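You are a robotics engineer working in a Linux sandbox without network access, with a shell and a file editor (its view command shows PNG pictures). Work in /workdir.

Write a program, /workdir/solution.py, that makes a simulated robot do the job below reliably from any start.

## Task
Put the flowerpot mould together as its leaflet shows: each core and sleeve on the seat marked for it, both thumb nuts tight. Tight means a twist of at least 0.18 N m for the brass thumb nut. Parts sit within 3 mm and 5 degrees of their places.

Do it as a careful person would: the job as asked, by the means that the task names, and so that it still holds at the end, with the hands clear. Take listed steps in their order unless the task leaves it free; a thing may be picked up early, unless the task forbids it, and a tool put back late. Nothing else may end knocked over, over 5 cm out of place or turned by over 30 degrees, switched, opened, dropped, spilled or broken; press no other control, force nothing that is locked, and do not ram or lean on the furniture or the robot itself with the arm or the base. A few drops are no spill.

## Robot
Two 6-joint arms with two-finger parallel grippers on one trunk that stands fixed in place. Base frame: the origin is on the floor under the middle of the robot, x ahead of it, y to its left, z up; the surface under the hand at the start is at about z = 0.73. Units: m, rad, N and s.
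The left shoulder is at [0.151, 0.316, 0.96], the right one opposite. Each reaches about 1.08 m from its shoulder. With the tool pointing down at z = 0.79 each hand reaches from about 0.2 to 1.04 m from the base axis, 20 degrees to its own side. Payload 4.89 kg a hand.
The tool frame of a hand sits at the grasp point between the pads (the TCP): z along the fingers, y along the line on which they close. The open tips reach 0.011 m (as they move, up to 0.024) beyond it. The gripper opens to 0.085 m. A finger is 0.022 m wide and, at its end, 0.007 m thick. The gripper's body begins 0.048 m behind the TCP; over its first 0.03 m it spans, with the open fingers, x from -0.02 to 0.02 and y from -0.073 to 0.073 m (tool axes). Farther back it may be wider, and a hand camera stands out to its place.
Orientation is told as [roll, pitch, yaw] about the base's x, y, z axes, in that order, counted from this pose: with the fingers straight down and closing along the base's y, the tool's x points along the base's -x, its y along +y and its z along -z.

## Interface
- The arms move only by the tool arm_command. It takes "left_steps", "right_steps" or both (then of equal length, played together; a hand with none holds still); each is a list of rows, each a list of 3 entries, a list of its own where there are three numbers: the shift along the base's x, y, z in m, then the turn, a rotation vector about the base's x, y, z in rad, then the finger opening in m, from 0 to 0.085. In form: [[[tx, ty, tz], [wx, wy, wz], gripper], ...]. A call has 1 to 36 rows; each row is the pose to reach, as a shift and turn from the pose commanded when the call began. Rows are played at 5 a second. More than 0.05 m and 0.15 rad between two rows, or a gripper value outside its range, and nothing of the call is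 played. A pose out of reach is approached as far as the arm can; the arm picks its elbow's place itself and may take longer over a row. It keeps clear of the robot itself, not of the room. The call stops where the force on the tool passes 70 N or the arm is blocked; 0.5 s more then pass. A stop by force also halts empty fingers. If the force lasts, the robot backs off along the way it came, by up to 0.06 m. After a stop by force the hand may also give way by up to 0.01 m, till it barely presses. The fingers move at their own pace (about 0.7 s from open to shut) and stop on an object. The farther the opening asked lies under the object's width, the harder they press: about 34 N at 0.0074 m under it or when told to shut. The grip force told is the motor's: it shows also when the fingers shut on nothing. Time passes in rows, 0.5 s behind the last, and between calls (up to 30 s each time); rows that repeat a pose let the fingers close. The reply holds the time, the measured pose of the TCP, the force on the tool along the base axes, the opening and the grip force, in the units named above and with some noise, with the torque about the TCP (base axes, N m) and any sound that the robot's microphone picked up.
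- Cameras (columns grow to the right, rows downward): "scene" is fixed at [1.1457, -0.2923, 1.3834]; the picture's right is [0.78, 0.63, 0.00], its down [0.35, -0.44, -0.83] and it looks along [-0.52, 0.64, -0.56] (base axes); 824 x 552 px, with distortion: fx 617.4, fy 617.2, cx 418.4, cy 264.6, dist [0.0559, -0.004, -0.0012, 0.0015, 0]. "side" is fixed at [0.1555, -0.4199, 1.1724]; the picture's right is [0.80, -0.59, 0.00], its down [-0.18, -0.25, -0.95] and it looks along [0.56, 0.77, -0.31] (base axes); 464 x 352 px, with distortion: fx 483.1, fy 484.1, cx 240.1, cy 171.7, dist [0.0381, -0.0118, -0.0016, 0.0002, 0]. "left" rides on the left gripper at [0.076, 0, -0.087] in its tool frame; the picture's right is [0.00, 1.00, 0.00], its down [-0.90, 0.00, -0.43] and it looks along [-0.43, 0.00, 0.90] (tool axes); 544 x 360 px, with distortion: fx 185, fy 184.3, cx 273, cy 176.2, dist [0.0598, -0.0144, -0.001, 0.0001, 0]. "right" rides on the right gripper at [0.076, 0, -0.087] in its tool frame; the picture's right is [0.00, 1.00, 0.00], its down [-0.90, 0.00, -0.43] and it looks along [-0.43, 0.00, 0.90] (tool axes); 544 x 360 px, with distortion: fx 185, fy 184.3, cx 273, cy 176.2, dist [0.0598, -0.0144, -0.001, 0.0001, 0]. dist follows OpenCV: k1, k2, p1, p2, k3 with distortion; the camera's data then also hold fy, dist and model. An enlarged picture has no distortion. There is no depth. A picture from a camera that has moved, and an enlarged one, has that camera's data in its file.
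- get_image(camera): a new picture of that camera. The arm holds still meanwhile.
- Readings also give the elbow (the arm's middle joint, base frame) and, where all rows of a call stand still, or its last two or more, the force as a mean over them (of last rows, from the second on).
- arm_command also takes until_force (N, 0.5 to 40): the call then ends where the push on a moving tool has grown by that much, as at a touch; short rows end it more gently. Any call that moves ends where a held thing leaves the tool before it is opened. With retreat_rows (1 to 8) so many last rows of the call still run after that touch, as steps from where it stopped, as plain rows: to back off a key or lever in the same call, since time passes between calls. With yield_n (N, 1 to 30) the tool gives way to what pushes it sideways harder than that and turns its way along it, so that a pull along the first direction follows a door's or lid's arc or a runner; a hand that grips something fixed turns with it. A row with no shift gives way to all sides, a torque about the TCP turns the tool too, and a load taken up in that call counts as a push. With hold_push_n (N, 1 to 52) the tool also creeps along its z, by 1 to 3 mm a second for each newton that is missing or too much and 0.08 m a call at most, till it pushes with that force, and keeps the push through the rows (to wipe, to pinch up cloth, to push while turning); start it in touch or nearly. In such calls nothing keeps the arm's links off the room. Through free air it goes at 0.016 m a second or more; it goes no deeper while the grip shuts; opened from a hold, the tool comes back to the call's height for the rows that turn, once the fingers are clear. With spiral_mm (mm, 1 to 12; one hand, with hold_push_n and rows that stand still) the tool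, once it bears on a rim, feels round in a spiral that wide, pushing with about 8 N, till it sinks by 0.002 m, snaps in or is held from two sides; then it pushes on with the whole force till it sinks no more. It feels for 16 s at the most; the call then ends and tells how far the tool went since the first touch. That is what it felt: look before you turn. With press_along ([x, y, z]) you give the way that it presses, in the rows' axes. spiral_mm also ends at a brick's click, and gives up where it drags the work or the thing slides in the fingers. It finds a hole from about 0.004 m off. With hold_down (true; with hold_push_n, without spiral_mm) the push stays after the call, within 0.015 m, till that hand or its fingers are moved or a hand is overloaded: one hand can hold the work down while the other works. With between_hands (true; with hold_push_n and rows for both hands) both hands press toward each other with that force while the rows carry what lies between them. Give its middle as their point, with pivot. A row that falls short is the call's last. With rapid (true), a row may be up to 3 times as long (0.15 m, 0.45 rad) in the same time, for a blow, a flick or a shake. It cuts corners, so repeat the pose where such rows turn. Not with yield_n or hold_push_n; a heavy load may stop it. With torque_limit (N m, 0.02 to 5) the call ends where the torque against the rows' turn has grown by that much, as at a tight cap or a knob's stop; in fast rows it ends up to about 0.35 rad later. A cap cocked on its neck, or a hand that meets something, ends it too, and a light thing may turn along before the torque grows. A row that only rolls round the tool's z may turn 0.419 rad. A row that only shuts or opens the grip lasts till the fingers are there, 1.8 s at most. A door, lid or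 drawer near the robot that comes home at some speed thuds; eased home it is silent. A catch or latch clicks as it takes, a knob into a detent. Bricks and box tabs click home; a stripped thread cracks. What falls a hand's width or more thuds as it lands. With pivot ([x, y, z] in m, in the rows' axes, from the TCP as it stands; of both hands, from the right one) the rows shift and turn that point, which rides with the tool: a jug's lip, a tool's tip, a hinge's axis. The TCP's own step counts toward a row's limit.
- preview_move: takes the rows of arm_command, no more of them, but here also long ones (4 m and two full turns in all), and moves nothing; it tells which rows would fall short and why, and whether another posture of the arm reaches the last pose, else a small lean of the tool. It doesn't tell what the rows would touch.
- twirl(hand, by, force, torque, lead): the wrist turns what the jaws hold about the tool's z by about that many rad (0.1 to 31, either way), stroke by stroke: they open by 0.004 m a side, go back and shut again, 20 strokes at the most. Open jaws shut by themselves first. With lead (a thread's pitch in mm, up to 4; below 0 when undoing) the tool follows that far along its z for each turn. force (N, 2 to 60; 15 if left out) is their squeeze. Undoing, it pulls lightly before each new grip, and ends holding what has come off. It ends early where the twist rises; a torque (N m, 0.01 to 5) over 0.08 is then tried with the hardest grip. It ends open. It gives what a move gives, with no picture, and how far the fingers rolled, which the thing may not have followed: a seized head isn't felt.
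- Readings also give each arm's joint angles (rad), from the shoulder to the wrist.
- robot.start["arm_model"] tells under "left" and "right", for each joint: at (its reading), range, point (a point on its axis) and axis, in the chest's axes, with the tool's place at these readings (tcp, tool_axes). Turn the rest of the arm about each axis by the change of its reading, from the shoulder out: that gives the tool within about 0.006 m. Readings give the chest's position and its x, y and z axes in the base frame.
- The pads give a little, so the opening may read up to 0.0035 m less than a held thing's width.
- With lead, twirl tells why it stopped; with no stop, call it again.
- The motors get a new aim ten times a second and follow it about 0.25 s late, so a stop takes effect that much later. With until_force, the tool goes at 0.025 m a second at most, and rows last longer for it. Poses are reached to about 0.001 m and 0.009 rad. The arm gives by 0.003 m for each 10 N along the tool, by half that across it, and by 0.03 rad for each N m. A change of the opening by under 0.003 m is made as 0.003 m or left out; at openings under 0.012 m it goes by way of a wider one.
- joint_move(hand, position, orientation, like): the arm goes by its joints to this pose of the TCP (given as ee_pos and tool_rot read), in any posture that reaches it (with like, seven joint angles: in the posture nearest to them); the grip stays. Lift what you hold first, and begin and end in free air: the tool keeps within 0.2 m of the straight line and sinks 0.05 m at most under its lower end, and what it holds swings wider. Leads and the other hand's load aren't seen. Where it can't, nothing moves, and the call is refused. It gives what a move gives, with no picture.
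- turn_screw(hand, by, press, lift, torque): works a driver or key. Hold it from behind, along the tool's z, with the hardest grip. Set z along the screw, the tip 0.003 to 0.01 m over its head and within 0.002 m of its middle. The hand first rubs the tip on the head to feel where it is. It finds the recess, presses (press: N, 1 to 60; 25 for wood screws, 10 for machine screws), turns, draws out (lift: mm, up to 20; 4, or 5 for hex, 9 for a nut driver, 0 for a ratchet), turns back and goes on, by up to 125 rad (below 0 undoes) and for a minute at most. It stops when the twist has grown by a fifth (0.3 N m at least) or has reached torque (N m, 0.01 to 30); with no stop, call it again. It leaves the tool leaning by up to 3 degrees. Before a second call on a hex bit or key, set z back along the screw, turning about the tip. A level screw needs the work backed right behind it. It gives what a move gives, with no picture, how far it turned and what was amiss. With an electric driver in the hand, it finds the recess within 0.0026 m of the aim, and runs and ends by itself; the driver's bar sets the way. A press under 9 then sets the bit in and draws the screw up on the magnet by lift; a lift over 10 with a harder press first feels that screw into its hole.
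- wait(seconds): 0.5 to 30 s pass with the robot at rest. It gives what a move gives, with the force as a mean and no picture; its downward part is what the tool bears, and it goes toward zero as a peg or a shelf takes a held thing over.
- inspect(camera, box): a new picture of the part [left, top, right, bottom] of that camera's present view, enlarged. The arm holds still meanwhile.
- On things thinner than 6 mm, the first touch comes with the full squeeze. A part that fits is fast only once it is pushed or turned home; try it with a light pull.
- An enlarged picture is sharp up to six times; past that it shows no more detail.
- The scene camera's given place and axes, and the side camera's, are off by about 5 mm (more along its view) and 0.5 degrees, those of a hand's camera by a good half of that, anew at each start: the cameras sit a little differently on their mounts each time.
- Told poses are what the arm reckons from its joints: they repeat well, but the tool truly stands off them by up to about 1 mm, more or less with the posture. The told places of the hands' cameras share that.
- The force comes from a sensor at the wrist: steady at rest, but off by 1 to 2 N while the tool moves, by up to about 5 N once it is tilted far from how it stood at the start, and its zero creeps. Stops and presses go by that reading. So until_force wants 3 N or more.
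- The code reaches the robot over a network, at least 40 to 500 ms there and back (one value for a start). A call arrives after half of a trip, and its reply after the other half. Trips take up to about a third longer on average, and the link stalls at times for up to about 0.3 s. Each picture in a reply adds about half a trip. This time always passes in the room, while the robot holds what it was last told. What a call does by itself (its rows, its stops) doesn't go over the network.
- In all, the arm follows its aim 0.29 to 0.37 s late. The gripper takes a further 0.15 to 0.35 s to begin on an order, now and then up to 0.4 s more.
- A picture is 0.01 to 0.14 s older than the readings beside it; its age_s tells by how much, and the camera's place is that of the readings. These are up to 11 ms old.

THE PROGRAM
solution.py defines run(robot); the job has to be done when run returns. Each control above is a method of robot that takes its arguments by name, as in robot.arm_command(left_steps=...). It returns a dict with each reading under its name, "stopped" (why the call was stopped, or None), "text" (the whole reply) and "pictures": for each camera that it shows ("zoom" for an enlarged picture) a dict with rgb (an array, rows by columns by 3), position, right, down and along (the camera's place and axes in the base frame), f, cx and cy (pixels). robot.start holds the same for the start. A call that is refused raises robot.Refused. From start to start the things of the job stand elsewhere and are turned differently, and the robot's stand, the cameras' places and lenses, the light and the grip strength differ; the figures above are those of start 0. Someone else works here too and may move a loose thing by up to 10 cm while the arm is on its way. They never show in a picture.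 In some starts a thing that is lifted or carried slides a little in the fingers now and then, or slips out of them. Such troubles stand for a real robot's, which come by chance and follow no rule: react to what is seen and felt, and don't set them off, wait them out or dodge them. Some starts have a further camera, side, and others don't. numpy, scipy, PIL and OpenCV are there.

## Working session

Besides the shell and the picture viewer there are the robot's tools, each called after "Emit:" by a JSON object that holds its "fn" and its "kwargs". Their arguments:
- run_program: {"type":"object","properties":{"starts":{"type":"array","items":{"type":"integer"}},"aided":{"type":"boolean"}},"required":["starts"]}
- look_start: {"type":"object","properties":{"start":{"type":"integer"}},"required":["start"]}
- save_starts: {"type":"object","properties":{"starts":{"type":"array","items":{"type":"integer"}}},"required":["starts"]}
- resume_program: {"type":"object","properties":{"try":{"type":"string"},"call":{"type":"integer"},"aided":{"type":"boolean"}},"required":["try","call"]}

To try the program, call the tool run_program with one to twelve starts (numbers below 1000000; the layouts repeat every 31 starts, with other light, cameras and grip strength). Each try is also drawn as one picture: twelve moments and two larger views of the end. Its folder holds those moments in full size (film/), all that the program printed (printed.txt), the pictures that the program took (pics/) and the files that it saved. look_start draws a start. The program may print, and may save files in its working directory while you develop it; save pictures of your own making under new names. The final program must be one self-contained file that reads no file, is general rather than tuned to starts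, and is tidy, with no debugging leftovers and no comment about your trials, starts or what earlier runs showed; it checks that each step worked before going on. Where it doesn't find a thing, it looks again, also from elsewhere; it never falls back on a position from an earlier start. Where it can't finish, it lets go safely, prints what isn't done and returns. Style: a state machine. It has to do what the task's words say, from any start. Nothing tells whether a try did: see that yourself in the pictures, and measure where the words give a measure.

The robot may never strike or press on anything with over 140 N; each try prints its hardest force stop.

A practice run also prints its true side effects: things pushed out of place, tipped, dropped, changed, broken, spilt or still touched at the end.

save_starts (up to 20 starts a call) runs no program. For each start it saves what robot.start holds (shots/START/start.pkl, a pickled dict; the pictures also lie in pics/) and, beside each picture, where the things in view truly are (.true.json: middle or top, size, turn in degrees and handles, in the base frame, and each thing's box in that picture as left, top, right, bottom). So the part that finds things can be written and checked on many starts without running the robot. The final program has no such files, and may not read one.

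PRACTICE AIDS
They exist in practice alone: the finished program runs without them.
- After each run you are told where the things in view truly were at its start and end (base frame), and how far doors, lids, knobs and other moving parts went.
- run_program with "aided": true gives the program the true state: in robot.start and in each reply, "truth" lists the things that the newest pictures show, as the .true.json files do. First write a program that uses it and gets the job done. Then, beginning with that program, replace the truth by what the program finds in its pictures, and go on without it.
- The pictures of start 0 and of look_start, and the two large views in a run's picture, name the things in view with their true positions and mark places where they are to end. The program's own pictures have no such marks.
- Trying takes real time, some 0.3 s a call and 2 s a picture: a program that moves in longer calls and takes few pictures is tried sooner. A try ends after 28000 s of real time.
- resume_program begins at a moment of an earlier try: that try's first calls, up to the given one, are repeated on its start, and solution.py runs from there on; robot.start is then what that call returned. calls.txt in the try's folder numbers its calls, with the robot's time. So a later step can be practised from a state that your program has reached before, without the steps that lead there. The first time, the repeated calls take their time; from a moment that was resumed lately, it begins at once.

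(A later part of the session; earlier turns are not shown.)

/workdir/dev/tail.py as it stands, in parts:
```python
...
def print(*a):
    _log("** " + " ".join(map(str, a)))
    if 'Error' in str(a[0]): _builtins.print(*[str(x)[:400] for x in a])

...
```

```bash
cd /workdir && sed -n 1300,1620p solution.py
```

```text
        self.aim = self.pose                 # what the arm is taken to be commanded to
        self.opening = reply["left_opening"]
        self.stopped = reply["stopped"]

    def holds(self, width):
        return abs(self.opening - width + 1.5 * MM) < 3 * MM

    def is_at(self, pose, shift, angle):
        return np.all(np.abs(self.pose - pose) < (shift,) * 3 + (angle,) * 3)

    def follow(self, poses, **options):
        """Plays poses; tells whether it got through without a stop."""
        for first in range(0, len(poses), 30):
            piece = poses[first:first + 30]
            turns = Rotation.from_matrix(tool_axes(piece) @ tool_axes(self.aim).T).as_rotvec()
            rows = [[shift.tolist(), spin.tolist(), self.asked]
                    for shift, spin in zip(piece[:, :3] - self.aim[:3], turns)]
            self.note(self.robot.arm_command(left_steps=rows + rows[-1:], **options))
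            if self.stopped:
                return False
            if self.is_at(piece[-1], 1.5 * MM, 0.012):
                self.aim = piece[-1]
        return True

    def travel(self, poses):
        """A way through free air, where nothing may stop the arm."""
        if not self.follow(poses):
            raise Trouble(self.stopped)

    def move(self, goal, step=0.04):
        if np.abs(goal - self.aim).max() > 0.2 * MM:
            self.travel(poses_between(self.aim, goal, step))

    def rise(self, by, step):
        self.move(raised(self.aim, np.clip(CEILING - self.aim[2], 0.0, by)), step)

    def settle(self, goal):
        """Goes to a pose and works off the joints' stickiness."""
        self.move(goal)
        for _ in range(4):
            miss = self.pose - goal
            if np.hypot(*miss[:2]) < 0.3 * MM:
                break
            self.aim = self.aim + miss * (0.6, 0.6, 0.0, 0.0, 0.0, 0.0)
            self.travel(goal[None])

    def lower(self, goal, force, gently):
        """Goes down to a pose, slowly near the heights `gently` over it; tells whether something was touched."""
        heights = [self.aim[2] - goal[2]]
        while heights[-1] > 0:
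            near = any(-2 * MM < heights[-1] - height < 6 * MM for height in gently)
            heights.append(max(heights[-1] - (1.2 * MM if near else 4 * MM), 0.0))
        return not self.follow(np.array([raised(goal, height) for height in heights]), until_force=force)

    def set_opening(self, opening):
        self.asked = float(np.clip(opening, 0.0, WIDE_OPEN))
        self.follow(self.aim[None])

    def feel_in(self):
        """Presses what it holds down and feels round for the way in."""
        self.note(self.robot.arm_command(left_steps=[[[0.0] * 3, [0.0] * 3, self.asked]] * 3, hold_push_n=10,
                                         spiral_mm=3, press_along=[0.0, 0.0, -1.0]))

    def screw(self, torque):
        """Turns a nut down, some three turns at a go; tells whether the twist rose to `torque`."""
        self.note(self.robot.twirl(hand="left", by=31, force=20, torque=torque, lead=THREAD_LEAD))
        self.asked = self.opening
        return "torque" in (self.stopped or "")

    def look(self, points):
        """An enlarged picture that just holds the points."""
        first = self.first_picture
        carried = tool_axes(self.pose) @ tool_axes(self.first_pose).T
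        camera = {key: carried @ first[key] for key in ("right", "down", "along")}
        camera["position"] = self.pose[:3] + carried @ (first["position"] - self.first_pose[:3])
        pixels = View({**first, **camera}, self.mount).project(points)
        low, high, size = pixels.min(0), pixels.max(0), np.array(first["rgb"].shape[1::-1])
        half = size / 2 * np.clip(np.max((high - low) / size), 1 / 6, 1)
        middle = np.clip((low + high) / 2, half, size - half)
        box = np.round(np.append(middle - half, middle + half)).astype(int).tolist()
        return View(self.robot.inspect(camera="left", box=box)["pictures"]["zoom"], self.mount, self.gains)


# ---------------------------------------------------------------- the job

@dataclass(eq=False)
class Step:
    kind: Kind
    place: str
    seat: tuple              # in the plate's frame
    entry: float             # height over its seat at which the part meets its counterpart
    layer: int               # each layer covers the one before
    part: Part = None        # set once the part is seen to sit there
    tight: bool = False
    reviewed: bool = False
    tries: int = 0


def leaflet_steps():
    sizes = ("small", "medium", "large")
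    studs = (("left stud", STUD_Y), ("right stud", -STUD_Y))
    clamp = SPACER.height + BAR.height
    cores = [Step(sort, f"{size} seat", (0.0, y, 0.0), sort.peg, 0) for sort, size, y in zip(CORES, sizes, SEATS)]
    return (cores[::-1]
            + [Step(sort, f"{size} seat", (0.0, y, 0.0), inner.height, 1)
               for sort, inner, size, y in zip(SLEEVES, CORES, sizes, SEATS)]
            + [Step(SPACER, stud, (0.0, y, 0.0), STUD_HEIGHT, 1) for stud, y in studs]
            + [Step(BAR, "studs", (0.0, 0.0, SPACER.height), STUD_HEIGHT - SPACER.height, 2)]
            + [Step(NUT, stud, (0.0, y, clamp), STUD_HEIGHT - clamp, 3) for stud, y in studs]
            + [Step(CUP, f"{size} sleeve's hole", (0.0, y, clamp), CUP.peg, 3) for size, y in zip(sizes, SEATS)])


class State(Enum):
    PARK = auto()
    FIND_PLATE = auto()
    CALIBRATE = auto()
    SURVEY = auto()
    CHOOSE = auto()
    LOCATE = auto()
    SEARCH = auto()
    GRASP = auto()
    NUDGE = auto()
    SET_ASIDE = auto()
    CARRY = auto()
    INSERT = auto()
    TIGHTEN = auto()
    CHECK = auto()
    REVIEW = auto()
    RECOVER = auto()
    RETREAT = auto()
    DONE = auto()


RIGHT_PARK = np.array([0.45, -0.35, 1.08])
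OFF_THE_WALL = 0.08
BENCH_MIDDLE = np.array([0.59, 0.36, TABLE_GUESS + PLATE_HEIGHT])
OVERVIEWS = ((0.62, 0.33, 1.05, 0.0, 0.44, 0.0), (0.66, 0.25, 1.1, 0.0, 0.3, 0.0), (0.55, 0.35, 1.1, 0.0, 0.2, 0.0))
# Where the camera looks at the plate from: (sideways shift, distance, lean, yaw).
CALIBRATION_VIEWS = ((-0.15, 0.22, 0.25, 0.0), (0.05, 0.22, 0.25, 0.0), (0.0, 0.2, 0.55, -1.57),
                     (0.0, 0.19, 0.0, -1.57), (0.0, 0.2, -0.3, 0.0), (0.0, 0.19, 0.0, 1.57), (-0.02, 0.22, 0.3, 2.5))
CORNERS = np.array([(1, 1, 0), (1, -1, 0), (-1, -1, 0), (-1, 1, 0)])
QUARTER_HALF, TILE_HALF = 0.13, 0.07
QUARTERS = QUARTER_HALF * CORNERS + (0.02, 0.0, -PLATE_HEIGHT)
# Where the camera looks again for parts that it has missed: (middle in the plate's frame, half width, slant).
SECOND_LOOKS = ([(middle, QUARTER_HALF, 0.35) for middle in QUARTERS]
                + [(middle + QUARTER_HALF / 2 * corner, QUARTER_HALF / 2, 0.0)
                   for middle, corner in product(QUARTERS, CORNERS)])
# The middles of the squares in which a lost part is looked for, in the plate's frame: on the table, on the mould.
TILES = ([(x, y, 0.002) for x in np.linspace(-0.24, 0.24, 5) for y in np.linspace(-0.32, 0.2, 5)]
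         + [(0.0, y, 0.048) for y in (-0.055, 0.055)])
SURE_LEAD, FAINT_LEAD = 0.7, 0.45
BORNE_OUT = {NUT: 0.37, BAR: 0.68}           # the support that proves a lead, where it is not one half
HOVER = 0.06
NUT_TORQUES = (0.26, 0.26, 0.26, 0.26, 0.23, 0.2)    # lower at last, for fingers that slip on the knurl
MOST_TRIES = 24


class Assembly:
    """The state machine: each state is the method of its name and gives the next state."""

    def __init__(self, robot):
        self.robot = robot
        self.hand = Hand(robot)
        self.steps = leaflet_steps()
        self.room = None
        self.step = self.steps[0]
        self.part = None         # the part in work, as last seen or left; without support it is only a guess
        self.grip = None         # how it lies in the fingers, while it is held
        self.rest = None         # the tilt at which it is to be set aside, if it is

    def run(self):
        state = State.PARK
        while state is not State.DONE:
            self.step.tries += state in (State.LOCATE, State.RECOVER)
            if self.step.tries > MOST_TRIES:
                state = State.RETREAT
            try:
                state = getattr(self, state.name.lower())()
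            except (Trouble, self.robot.Refused) as trouble:
                print(f"{state.name}: {trouble}")
                state = State.DONE if state is State.RETREAT else State.RECOVER

    # ------------------------------------------------------------ what is known

    def loose(self, sort):
        seated = [step.part for step in self.steps]
        return [part for part in self.room.parts if part.kind is sort and part not in seated]

    def open_steps(self, sort):
        return [step for step in self.steps if step.kind is sort and step.part is None]

    def wanted(self):
        return list(dict.fromkeys(step.kind for step in self.steps if step.part is None))

    def seated(self, step):
        """The part of a step as it is to sit."""
        return Part(step.kind, self.room.point(*step.seat), rot_z(self.room.yaw + np.pi / 2), 1.0)

    def sits(self, part, step):
        """Whether a part that was seen completes a step."""
        seated = self.seated(step)
        off = np.linalg.norm(part.origin - seated.origin)
        if part.kind is NUT:
            return part.upright and off < 1.2 * MM and step.tight
        aligned = part.kind is not BAR or abs(wrap(part.yaw - seated.yaw, np.pi)) < 0.03
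        return part.upright and off < 2.2 * MM and aligned

    def on_stud(self, part, step):
        return part.kind is NUT and part.upright and flat_distance(part.origin, self.seated(step).origin) < 2 * MM

    def forget(self):
        self.room.parts = [part for part in self.room.parts if part is not self.part]

    def believe(self, part):
        self.forget()
        self.part = part
        self.room.parts.append(part)

    def layer(self):
        return [step for step in self.steps if step.layer == self.step.layer]

    def complete(self):
        """Books the step as done and gives the next state."""
        self.believe(self.seated(self.step))
        self.step.part = self.part
        return State.REVIEW if all(step.part for step in self.layer()) else State.CHOOSE

    def height_over_seat(self):
        return in_base(self.grip, self.hand.pose).origin[2] - self.seated(self.step).origin[2]

    def setting_pose(self):
        pose, cost = plan_setting(self.room, self.grip, self.seated(self.step), self.hand.aim)
        if not np.isfinite(cost):
            raise Trouble(f"no room for this grip at the {self.step.place}")
        return pose

    # ------------------------------------------------------------ moving

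    def route(self, goal):
        hand, grip = self.hand, self.grip
        shape, step = (loaded_shape(grip, grip.width), 0.018) if grip else (hand_shape(hand.asked), 0.03)
        return None if goal is None else plan_route(self.room, hand.aim, goal, shape, step, low=bool(grip))

    def travel(self, goal):
        route = self.route(goal)
        if route is None:
            raise Trouble("no clear way")
        self.hand.travel(route)
        if not self.hand.is_at(goal, 5 * MM, 0.04):
            self.room.shunned.append(goal)
            raise Trouble("the arm fell short")

    def go_look(self, point, distance, slant=0.0, side=np.pi):
        """Takes the camera to where it sees a point; tells whether there was a way."""
        self.hand.asked = WIDE_OPEN
        route = self.route(plan_look(self.room, point, distance, self.hand.aim, slant, self.room.yaw + side))
        if route is not None:
            self.hand.travel(route)
        return route is not None

    def put_down(self):
        """Takes the held part to be standing where it is."""
        part = squared(in_base(self.grip, self.hand.pose))
        self.believe(self.room.rested(part) or part)
        self.grip = None

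    def back_off(self, width):
        """Opens the fingers a little wider than `width` and draws them up."""
        self.hand.set_opening(max(self.hand.asked, width + RELEASE_PLAY))
        self.hand.rise(HOVER, 0.02)

    # ------------------------------------------------------------ seeing

    def look_round(self, centre, half):
        """A picture of the square round a point, with the parts that stand in it."""
        square = centre + half * CORNERS @ self.room.axes.T
        return self.hand.look(np.vstack([square, square + SPACER.height * UP]))

    def look_at(self, part):
        return self.hand.look((part_points(part)[:, None] + 0.01 * CORNERS).reshape(-1, 3))

    def detect(self, view, centre, reach, kinds):
        """Enters the loose parts that a picture shows within `reach` of a point, and gives them."""
        room, found, fresh = self.room, [], []
        for sort in kinds:
            home = room.place(home_of(sort))
            if beside(home, centre) < 1.42 * reach:
                found += filter(room.at_home, find(view, sort, np.append(centre[:2], home[-1]), reach))
        for part in best_first(found):
            rivals = [other for other in room.parts if overlap(part, other)]
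            if all(other in self.loose(other.kind) and other not in fresh
                   and (other.kind is part.kind or other.support < part.support) for other in rivals):
                room.parts = [other for other in room.parts if other not in rivals] + [part]
                fresh.append(part)
        return fresh

    def scan(self, centre, half, slant):
        """Looks over a square of the work area."""
        self.go_look(centre, 2 * half + 0.12, slant)
        self.detect(self.look_round(centre, half + 0.06), centre, half + 0.01, [BAR])
        for tile in centre + half / 2 * CORNERS @ self.room.axes.T:
            self.detect(self.look_round(tile, half / 2 + 0.015), tile, half / 2 + 0.005,
                        [sort for sort in self.wanted() if sort is not BAR])

    def leads(self):
        """Where the lost part may be, the likeliest first; it looks round as more are asked for."""
        room, last = self.room, self.part
        sort, beneath = last.kind, np.append(last.middle[:2], room.ground(last.middle) + 0.016)
        yield centred(sort, beneath, last.axes)
        tiles = sorted([beneath] + [room.point(*tile) for tile in TILES], key=lambda tile: flat_distance(tile, beneath))
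        for slant in (0.0, 0.5):
            faint = []
            for tile in tiles:
                if not self.go_look(tile, 0.36 - 0.12 * slant, slant):
                    continue
                view = self.look_round(tile - 0.016 * UP, TILE_HALF + 0.01 + 0.06 * (sort is BAR))
                found = best_first(spot(view, sort, tile, TILE_HALF, partial(room.has_room, sort)))
                yield from (lead for lead in found if lead.support > SURE_LEAD)
                faint += [lead for lead in found if FAINT_LEAD < lead.support <= SURE_LEAD]
            yield from sorted(faint, key=lambda lead: flat_distance(lead.middle, beneath) - lead.support)[:8]
```

```bash
cd /workdir && sed -n 1620,1910p solution.py
```

```text
    def examine(self, lead):
        """Looks at a lead from four sides; gives the part as it lies there, or None."""
        room = self.room
        distance, half = (0.28, 0.11) if lead.kind is BAR else (0.2, 0.04)
        views = [self.look_round(lead.middle - 0.016 * UP, half)
                 for side in np.arange(4) * np.pi / 2 if self.go_look(lead.middle, distance, 0.55, side)]
        if len(views) < 2:
            return None
        has_room = partial(room.has_room, lead.kind)
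        part = measure(views, lead, has_room)
        part = best_of([part, measure(views, part, has_room)])
        return room.rested(squared(part)) if part.support > BORNE_OUT.get(part.kind, 0.5) else None

    def follow_part(self, grip):
        """Looks at the part that is to be taken and gives the pose that grips it where it is seen."""
        view = self.look_at(self.part)
        seen = confirm(view, self.part)
        if seen is None:
            raise Trouble(f"the {grip.kind.name} is not where it was")
        self.believe(seen)
        return poses_for(grip, seen.middle, seen.axes, [0.0])[0]

    def measure_grip(self):
        """Sees how the part lies in the fingers now."""
        part = in_base(self.grip, self.hand.pose)
        view = self.look_at(part)
        stiffness = SLIDING if part.kind is BAR else STANDING
        part = refine([view], part, [outline_of(part, view)], (2.5, 1.5, 0.8, 0.5), stiffness)
        if part.support < 0.4:
            raise Trouble(f"the {part.kind.name} has shifted in the fingers")
        self.grip = in_tool(part, self.hand.pose)
        self.hand.middles.append(self.grip.origin[1])

    def check_grip(self):
        if not self.hand.holds(self.grip.width):
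            raise Trouble(f"the {self.grip.kind.name} is not in the hand")

    def seen_sitting(self, step):
        view = self.look_at(self.seated(step))
        seen = confirm(view, self.seated(step))
        return seen is not None and self.sits(seen, step)

    # ------------------------------------------------------------ states

    def park(self):
        """Takes the right hand out of the way, and the left arm from the wall, toward which reaching out swings it."""
        shift = RIGHT_PARK - self.robot.start["right_ee_pos"]
        count = int(np.linalg.norm(shift) / 0.045) + 1
        self.robot.arm_command(right_steps=[[(shift * (k + 1) / count).tolist(), [0.0, 0.0, 0.0], WIDE_OPEN]
                                            for k in range(count)])
        self.hand.move(self.hand.aim - (0.0, OFF_THE_WALL, 0.0, 0.0, 0.0, 0.0))
        return State.FIND_PLATE

    def find_plate(self):
        for pose in OVERVIEWS:
            self.hand.move(np.array(pose))
            view = self.hand.look(BENCH_MIDDLE + CORNERS[::2] * (0.2, 0.28, 0.0))
            guess, score = match_plate(view, BENCH_MIDDLE, 0.22, wrap(np.arange(60) * np.pi / 30), 3 * MM)
            if score > 0.6:
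                self.room = Room(measure_plate(view, guess)[0])
                return State.CALIBRATE
        print("the base plate is not to be seen")
        return State.RETREAT

    def calibrate(self):
        """Measures the plate, and with it how the camera sits on the hand and how it sees colours."""
        room, views, poses = self.room, [], []
        for shift, distance, lean, yaw in CALIBRATION_VIEWS:
            self.hand.move(viewing_pose(room.point(0.0, shift), distance, lean, room.yaw + yaw, 0.2))
            view = self.hand.look(np.array([room.point(*corner) for corner in CORNERS * (0.045, 0.105, 0.0)]))
            pose, support = measure_plate(view, np.append(room.origin, room.yaw))
            if support > 0.4:
                views.append(view)
                poses.append(pose)
        if len(views) < 4:
            raise Trouble("the base plate could not be measured")
        mount, plate, miss = calibrate(views, poses)
        if miss > 1.0:
            raise Trouble("the views of the base plate disagree")
        self.hand.mount, self.room = mount, Room(plate)
        self.hand.gains *= colour_gains(views, plate)
        return State.SURVEY

    def survey(self):
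        """Finds the leaflet and the loose parts, from a second angle and then from closer while one is missing."""
        room = self.room
        for slant in (0.0, 0.3, 0.6):
            self.go_look(room.point(0.14, 0.0, -PLATE_HEIGHT), 0.36, slant)
            line = measure_leaflet(self.look_round(room.point(0.27, 0.06, -PLATE_HEIGHT), 0.2), room)
            if line:
                room.leaflet = line
                break
        for middle in QUARTERS:
            self.scan(room.point(*middle), QUARTER_HALF, 0.0)
        for middle, half, slant in SECOND_LOOKS:
            if any(len(self.loose(sort)) < len(self.open_steps(sort)) for sort in self.wanted()):
                self.scan(room.point(*middle), half, slant)
        return State.CHOOSE

    def choose(self):
        if not self.wanted():
            return State.RETREAT
        sort = self.wanted()[0]
        self.room.start_afresh()
        self.step = self.open_steps(sort)[0]
        self.part = best_of(self.loose(sort) + [replace(self.seated(self.step), support=0.0)])
        return State.LOCATE

    def locate(self):
        """Looks at the chosen part and its neighbours, and wider if it has gone from there."""
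        sort, centre = self.part.kind, self.part.origin
        self.forget()
        if not (self.part.support and self.room.at_home(self.part)):
            return State.SEARCH
        for reach, distance, slant in ((0.06, 0.22, 0.0), (0.02, 0.22, 0.0), (0.12, 0.34, 0.0), (0.12, 0.3, 0.35)):
            self.go_look(centre, distance, slant)
            view = self.look_round(centre, max(reach + 0.02, 0.11 * (sort is BAR)))
            found = [part for part in self.detect(view, centre, reach, self.wanted()) if part.kind is sort]
            if found:
                self.part = min(found, key=lambda part: flat_distance(part.origin, centre))
                return State.GRASP if flat_distance(self.part.origin, centre) < 0.02 else State.LOCATE
        return State.SEARCH

    def search(self):
        """Finds a part that may lie anywhere and anyhow."""
        sort = self.part.kind
        part = next(filter(None, map(self.examine, self.leads())), None)
        if part is None:
            print(f"a {sort.name} is not to be found")
            return State.CHOOSE if self.loose(sort) else State.RETREAT
        self.believe(part)
        self.step = next((step for step in self.open_steps(sort) if self.sits(part, step) or self.on_stud(part, step)),
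                         self.step)
        return self.complete() if self.sits(part, self.step) else State.GRASP

    def grasp(self):
        hand, room, step = self.hand, self.room, self.step
        on_stud, pegged = self.on_stud(self.part, step), lowest(self.part) < room.floor(self.part) - 5 * MM
        if len(room.shunned) % 3 == 2 and not (on_stud or room.at_home(self.part)):
            return State.NUDGE               # two ways of taking it have failed
        planner = partial(plan_grasp, room, self.part, self.seated(step), hand.aim)
        plan = planner() or planner(cramped=True)
        if plan is None and not (on_stud or pegged):
            return State.NUDGE
        if plan is None or (on_stud and plan.rest is not None):
            room.shunned.clear()
            raise Trouble(f"no room to take the {step.kind.name}")
        self.believe(replace(in_base(plan.grip, plan.pose), support=self.part.support))
        grip = replace(plan.grip, origin=plan.grip.origin + (0.0, hand.middle, 0.0))
        hand.asked = plan.opening
        self.travel(raised(plan.pose, HOVER))
        room.shunned.append(plan.pose)       # till the part is in the hand
        pose = self.follow_part(grip)
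        hand.move(raised(pose, HOVER))
        if hand.lower(pose, 6.0, [0.0]) and hand.pose[2] - pose[2] > 1.5 * MM:
            raise Trouble("the fingers met something")
        hand.settle(self.follow_part(grip))
        hand.set_opening(grip.width - SQUEEZE)
        if not hand.holds(grip.width):
            hand.set_opening(plan.opening)
            raise Trouble(f"the {step.kind.name} is not in the hand")
        room.shunned.pop()
        self.grip, self.rest = in_tool(self.part, hand.pose), plan.rest
        self.grip.origin[1] = grip.origin[1]
        self.forget()
        if on_stud:
            return State.INSERT
        hand.rise(step.kind.peg + HEADROOM, 0.01)
        return State.CARRY if self.rest is None else State.SET_ASIDE

    def nudge(self):
        """Pushes a part that the fingers can't get round a little way into the open."""
        hand, part = self.hand, self.part
        plan = plan_nudge(self.room, part)
        if plan is None:
            self.room.start_afresh()
            raise Trouble(f"no room to push the {part.kind.name}")
        start, end = plan
        hand.asked = 0.0
        self.travel(raised(start, HOVER))
        self.room.shunned.append(start)
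        if hand.lower(start, 5.0, [0.0]):
            raise Trouble("the fingers met something")
        ahead = unit(end - start)
        if not hand.follow(poses_between(hand.aim, end, 4 * MM), until_force=6.0):
            self.room.blocked.append(ahead[:3])
        self.room.shunned.clear()
        pushed = (hand.pose - start) @ ahead - (part.middle - start[:3]) @ ahead[:3] + part.kind.radius + 0.01
        self.believe(replace(part, origin=part.origin + max(pushed, 0.0) * ahead[:3], support=0.0))
        hand.move(hand.aim - 3 * MM * ahead)
        hand.rise(HOVER, 0.02)
        return State.LOCATE

    def set_aside(self):
        """Rests the part on a free spot, from where it can be taken in a better grip."""
        hand, width = self.hand, self.grip.width
        pose, _ = plan_parking(self.room, self.grip, self.rest or 0.0, hand.aim)
        self.travel(None if pose is None else raised(pose, HEADROOM))
        hand.lower(raised(pose, -0.014), 4.0, np.arange(0.0, 0.03, 0.006))
        if abs(hand.pose[2] - pose[2]) > 2.5 * MM or not hand.holds(width):
            self.grip.support = 0.0
        self.put_down()
        self.back_off(width)
        return State.LOCATE

    def carry(self):
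        self.travel(raised(self.setting_pose(), self.step.entry + HEADROOM))
        self.check_grip()
        self.measure_grip()
        self.hand.settle(raised(self.setting_pose(), self.step.entry + 4 * MM))
        return State.INSERT

    def insert(self):
        hand, step, width = self.hand, self.step, self.grip.width
        hand.lower(raised(hand.aim, -self.height_over_seat() - 3 * MM), 5.0, [3 * MM, step.entry + 3 * MM])
        self.check_grip()
        if step.kind is NUT:
            return State.TIGHTEN
        for stuck in (1.5 * MM, 4.5 * MM):
            if self.height_over_seat() > stuck:
                hand.feel_in()
                self.check_grip()
        if self.height_over_seat() > step.entry - 2 * MM:
            raise Trouble(f"the {step.kind.name} does not go in")
        self.put_down()
        self.back_off(width)
        return State.CHECK

    def tighten(self):
        hand, step = self.hand, self.step
        home = np.append(self.seated(step).origin[:2], hand.pose[2] - self.height_over_seat())
        self.put_down()
        for torque in NUT_TORQUES:
            step.tight = hand.screw(torque)
            if step.tight or hand.opening < 2 * NUT.radius:
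                break
            hand.settle(np.array([*home[:2], max(hand.aim[2], home[2]), 0.0, 0.0, hand.aim[5]]))
        self.back_off(2 * NUT.radius)
        return State.CHECK

    def check(self):
        if self.seen_sitting(self.step):
            return self.complete()
        self.part.support = 0.0
        return State.LOCATE

    def review(self):
        """Looks over a finished layer before it is covered or left."""
        self.go_look(self.room.point(0.0, 0.0, self.step.seat[2]), 0.24)
        for step in [step for step in self.layer() if not step.reviewed]:
            step.reviewed = True
            if not self.seen_sitting(step):
                self.step, self.part, step.part = step, step.part, None
                self.part.support = 0.0
                return State.LOCATE
        return State.CHOOSE

    def recover(self):
        """Sets down what may still hang in the fingers, and gets the hand clear."""
        hand = self.hand
        if self.part is None:
            return State.FIND_PLATE
        if self.grip:
            hand.set_opening(0.0)
            sag = 0.008 if self.grip.support else 0.0
            self.grip = replace(in_tool(in_base(self.grip, hand.pose), raised(hand.pose, sag)), support=0.0)
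            if hand.opening > 4 * MM:
                return State.SET_ASIDE
            self.put_down()
        self.back_off(2 * self.part.kind.radius)
        return State.CHOOSE if self.step.part else State.LOCATE

    def retreat(self):
        """Says what isn't done, lets go of what is held and takes the hand away."""
        hand = self.hand
        for step in self.steps:
            if step.part is None:
                print(f"not done: {step.kind.name} on the {step.place}")
        if self.grip:
            hand.lower(raised(hand.aim, self.room.table - lowest(in_base(self.grip, hand.pose)) - 0.014), 4.0, [0.014])
            self.back_off(self.grip.width)
        hand.rise(0.25, 0.04)
        return State.DONE


def run(robot):
    Assembly(robot).run()
```

```bash
cd /workdir && cat dev/final.sh && ls src && grep -n "Takes the right hand out" src/* && tail -n 5 src/3* | cat -A | cut -c1-140 && head -n 4 src/4* | cat -A | cut -c1-140; grep -n -B3 -A1 "^# -------------------------------------------------------------" solution.py | cut -c1-110
```

```text
#!/bin/bash
# the final program: the sources without their debug lines
cd /workdir; cat src/*.py | grep -v '^\s*debug(' > solution.py
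python3 -c "import solution" && wc -l solution.py && awk 'length>120{print FILENAME": "FNR": "length}' solution.py; grep -n debug solution.py
10_head.py
20_view.py
30_plate.py
40_parts.py
45_astray.py
50_room.py
60_plan.py
70_hand.py
80_job.py
src/80_job.py:290:        """Takes the right hand out of the way, and the left arm from the wall, toward which reaching out swings it."""
def colour_gains(views, plate):$
    """The gains that give the mat beside the plate its own colour, whatever the light and the camera."""$
    strip = moved(segment((0.045, -0.1, -PLATE_HEIGHT), (0.045, 0.1, -PLATE_HEIGHT), 50), rot_z(plate[3]), plate[:3])$
    return MAT_COLOUR / np.maximum(np.median([view.colours(strip[:, :3]) for view in views], (0, 1)), 1.0)$
$
==> src/40_parts.py <==$
$
$
# ---------------------------------------------------------------- the parts$
# A part's frame: origin in the middle of the face that it rests on, z up along its axis.$
$
==> src/45_astray.py <==$
$
$
# ---------------------------------------------------------------- parts that lie anyhow$
$
17-UP = np.array([0.0, 0.0, 1.0])
18-
19-
20:# ---------------------------------------------------------------- geometry
21-
--
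65-    return np.hstack([outline[:, :3] @ axes.T + origin, outline[:, 3:] @ axes.T])
66-
67-
68:# ---------------------------------------------------------------- pictures
69-
--
190-        x = solve(residuals, x, max(0.2 * reach / pixel, 0.4), stiffness)
191-    return x, np.sum(np.abs(residuals(x)) < max(0.3 * MM / pixel, 0.8)) / sum(map(len, outlines))
192-
193:# ---------------------------------------------------------------- the base plate
194-# Its frame: origin in the middle seat on the top face, y along the seats, the labels toward -x.
--
278-
279-
280-
281:# ---------------------------------------------------------------- the parts
282-# A part's frame: origin in the middle of the face that it rests on, z up along its axis.
--
573-    return seen if seen.support > least else None
574-
575-
576:# ---------------------------------------------------------------- parts that lie anyhow
577-
--
695-    return replace(centred(part.kind, part.middle, axes), support=part.support)
696-
697-
698:# ---------------------------------------------------------------- the arm and what it must not touch
699-# A pose is (x, y, z, roll, lean, yaw) of the left hand's grasp point; a positive lean lifts the camera.
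--
959-    return offsets[best], slopes[best], end
960-
961-
962:# ---------------------------------------------------------------- planning
963-# A grip is a part as it lies in the tool's frame.
--
1266-    return best
1267-
1268-
1269:# ---------------------------------------------------------------- the hand
1270-
--
1380-        return View(self.robot.inspect(camera="left", box=box)["pictures"]["zoom"], self.mount, self.gain
1381-
1382-
1383:# ---------------------------------------------------------------- the job
1384-
```

```bash
cd /workdir && cp solution.py dev/final_v2_pre.py && python3 - <<'E'
import re
p='src/30_plate.py'; s=open(p).read()
s='\n\n'+s.strip('\n')+'\n'; open(p,'w').write(s)
p='src/80_job.py'; s=open(p).read()
s=s.replace('"""Takes the right hand out of the way, and the left arm from the wall, toward which reaching out swings it."""','"""Takes the right hand out of the way, and the left one off the wall so that its arm has room to swing."""')
open(p,'w').write(s)
E
dev/final.sh; diff dev/final_v2_pre.py solution.py; cp solution.py dev/final_v2.py; md5sum solution.py; python3 -m pyflakes solution.py 2>/dev/null; python3 -c "
for s in (5024,5056,5120,5152,5216,5248,5281,5313,5345,5377,5410,5443): print(s, s%31)"
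```

```text
1907 solution.py
192a193
> 
280d280
< 
1666c1666
<         """Takes the right hand out of the way, and the left arm from the wall, toward which reaching out swings it."""
---
>         """Takes the right hand out of the way, and the left one off the wall so that its arm has room to swing."""
78390bcd245df491b5e0ef7c79fb7c7f  solution.py
5024 2
5056 3
5120 5
5152 6
5216 8
5248 9
5281 11
5313 12
5345 13
5377 14
5410 16
5443 18
```

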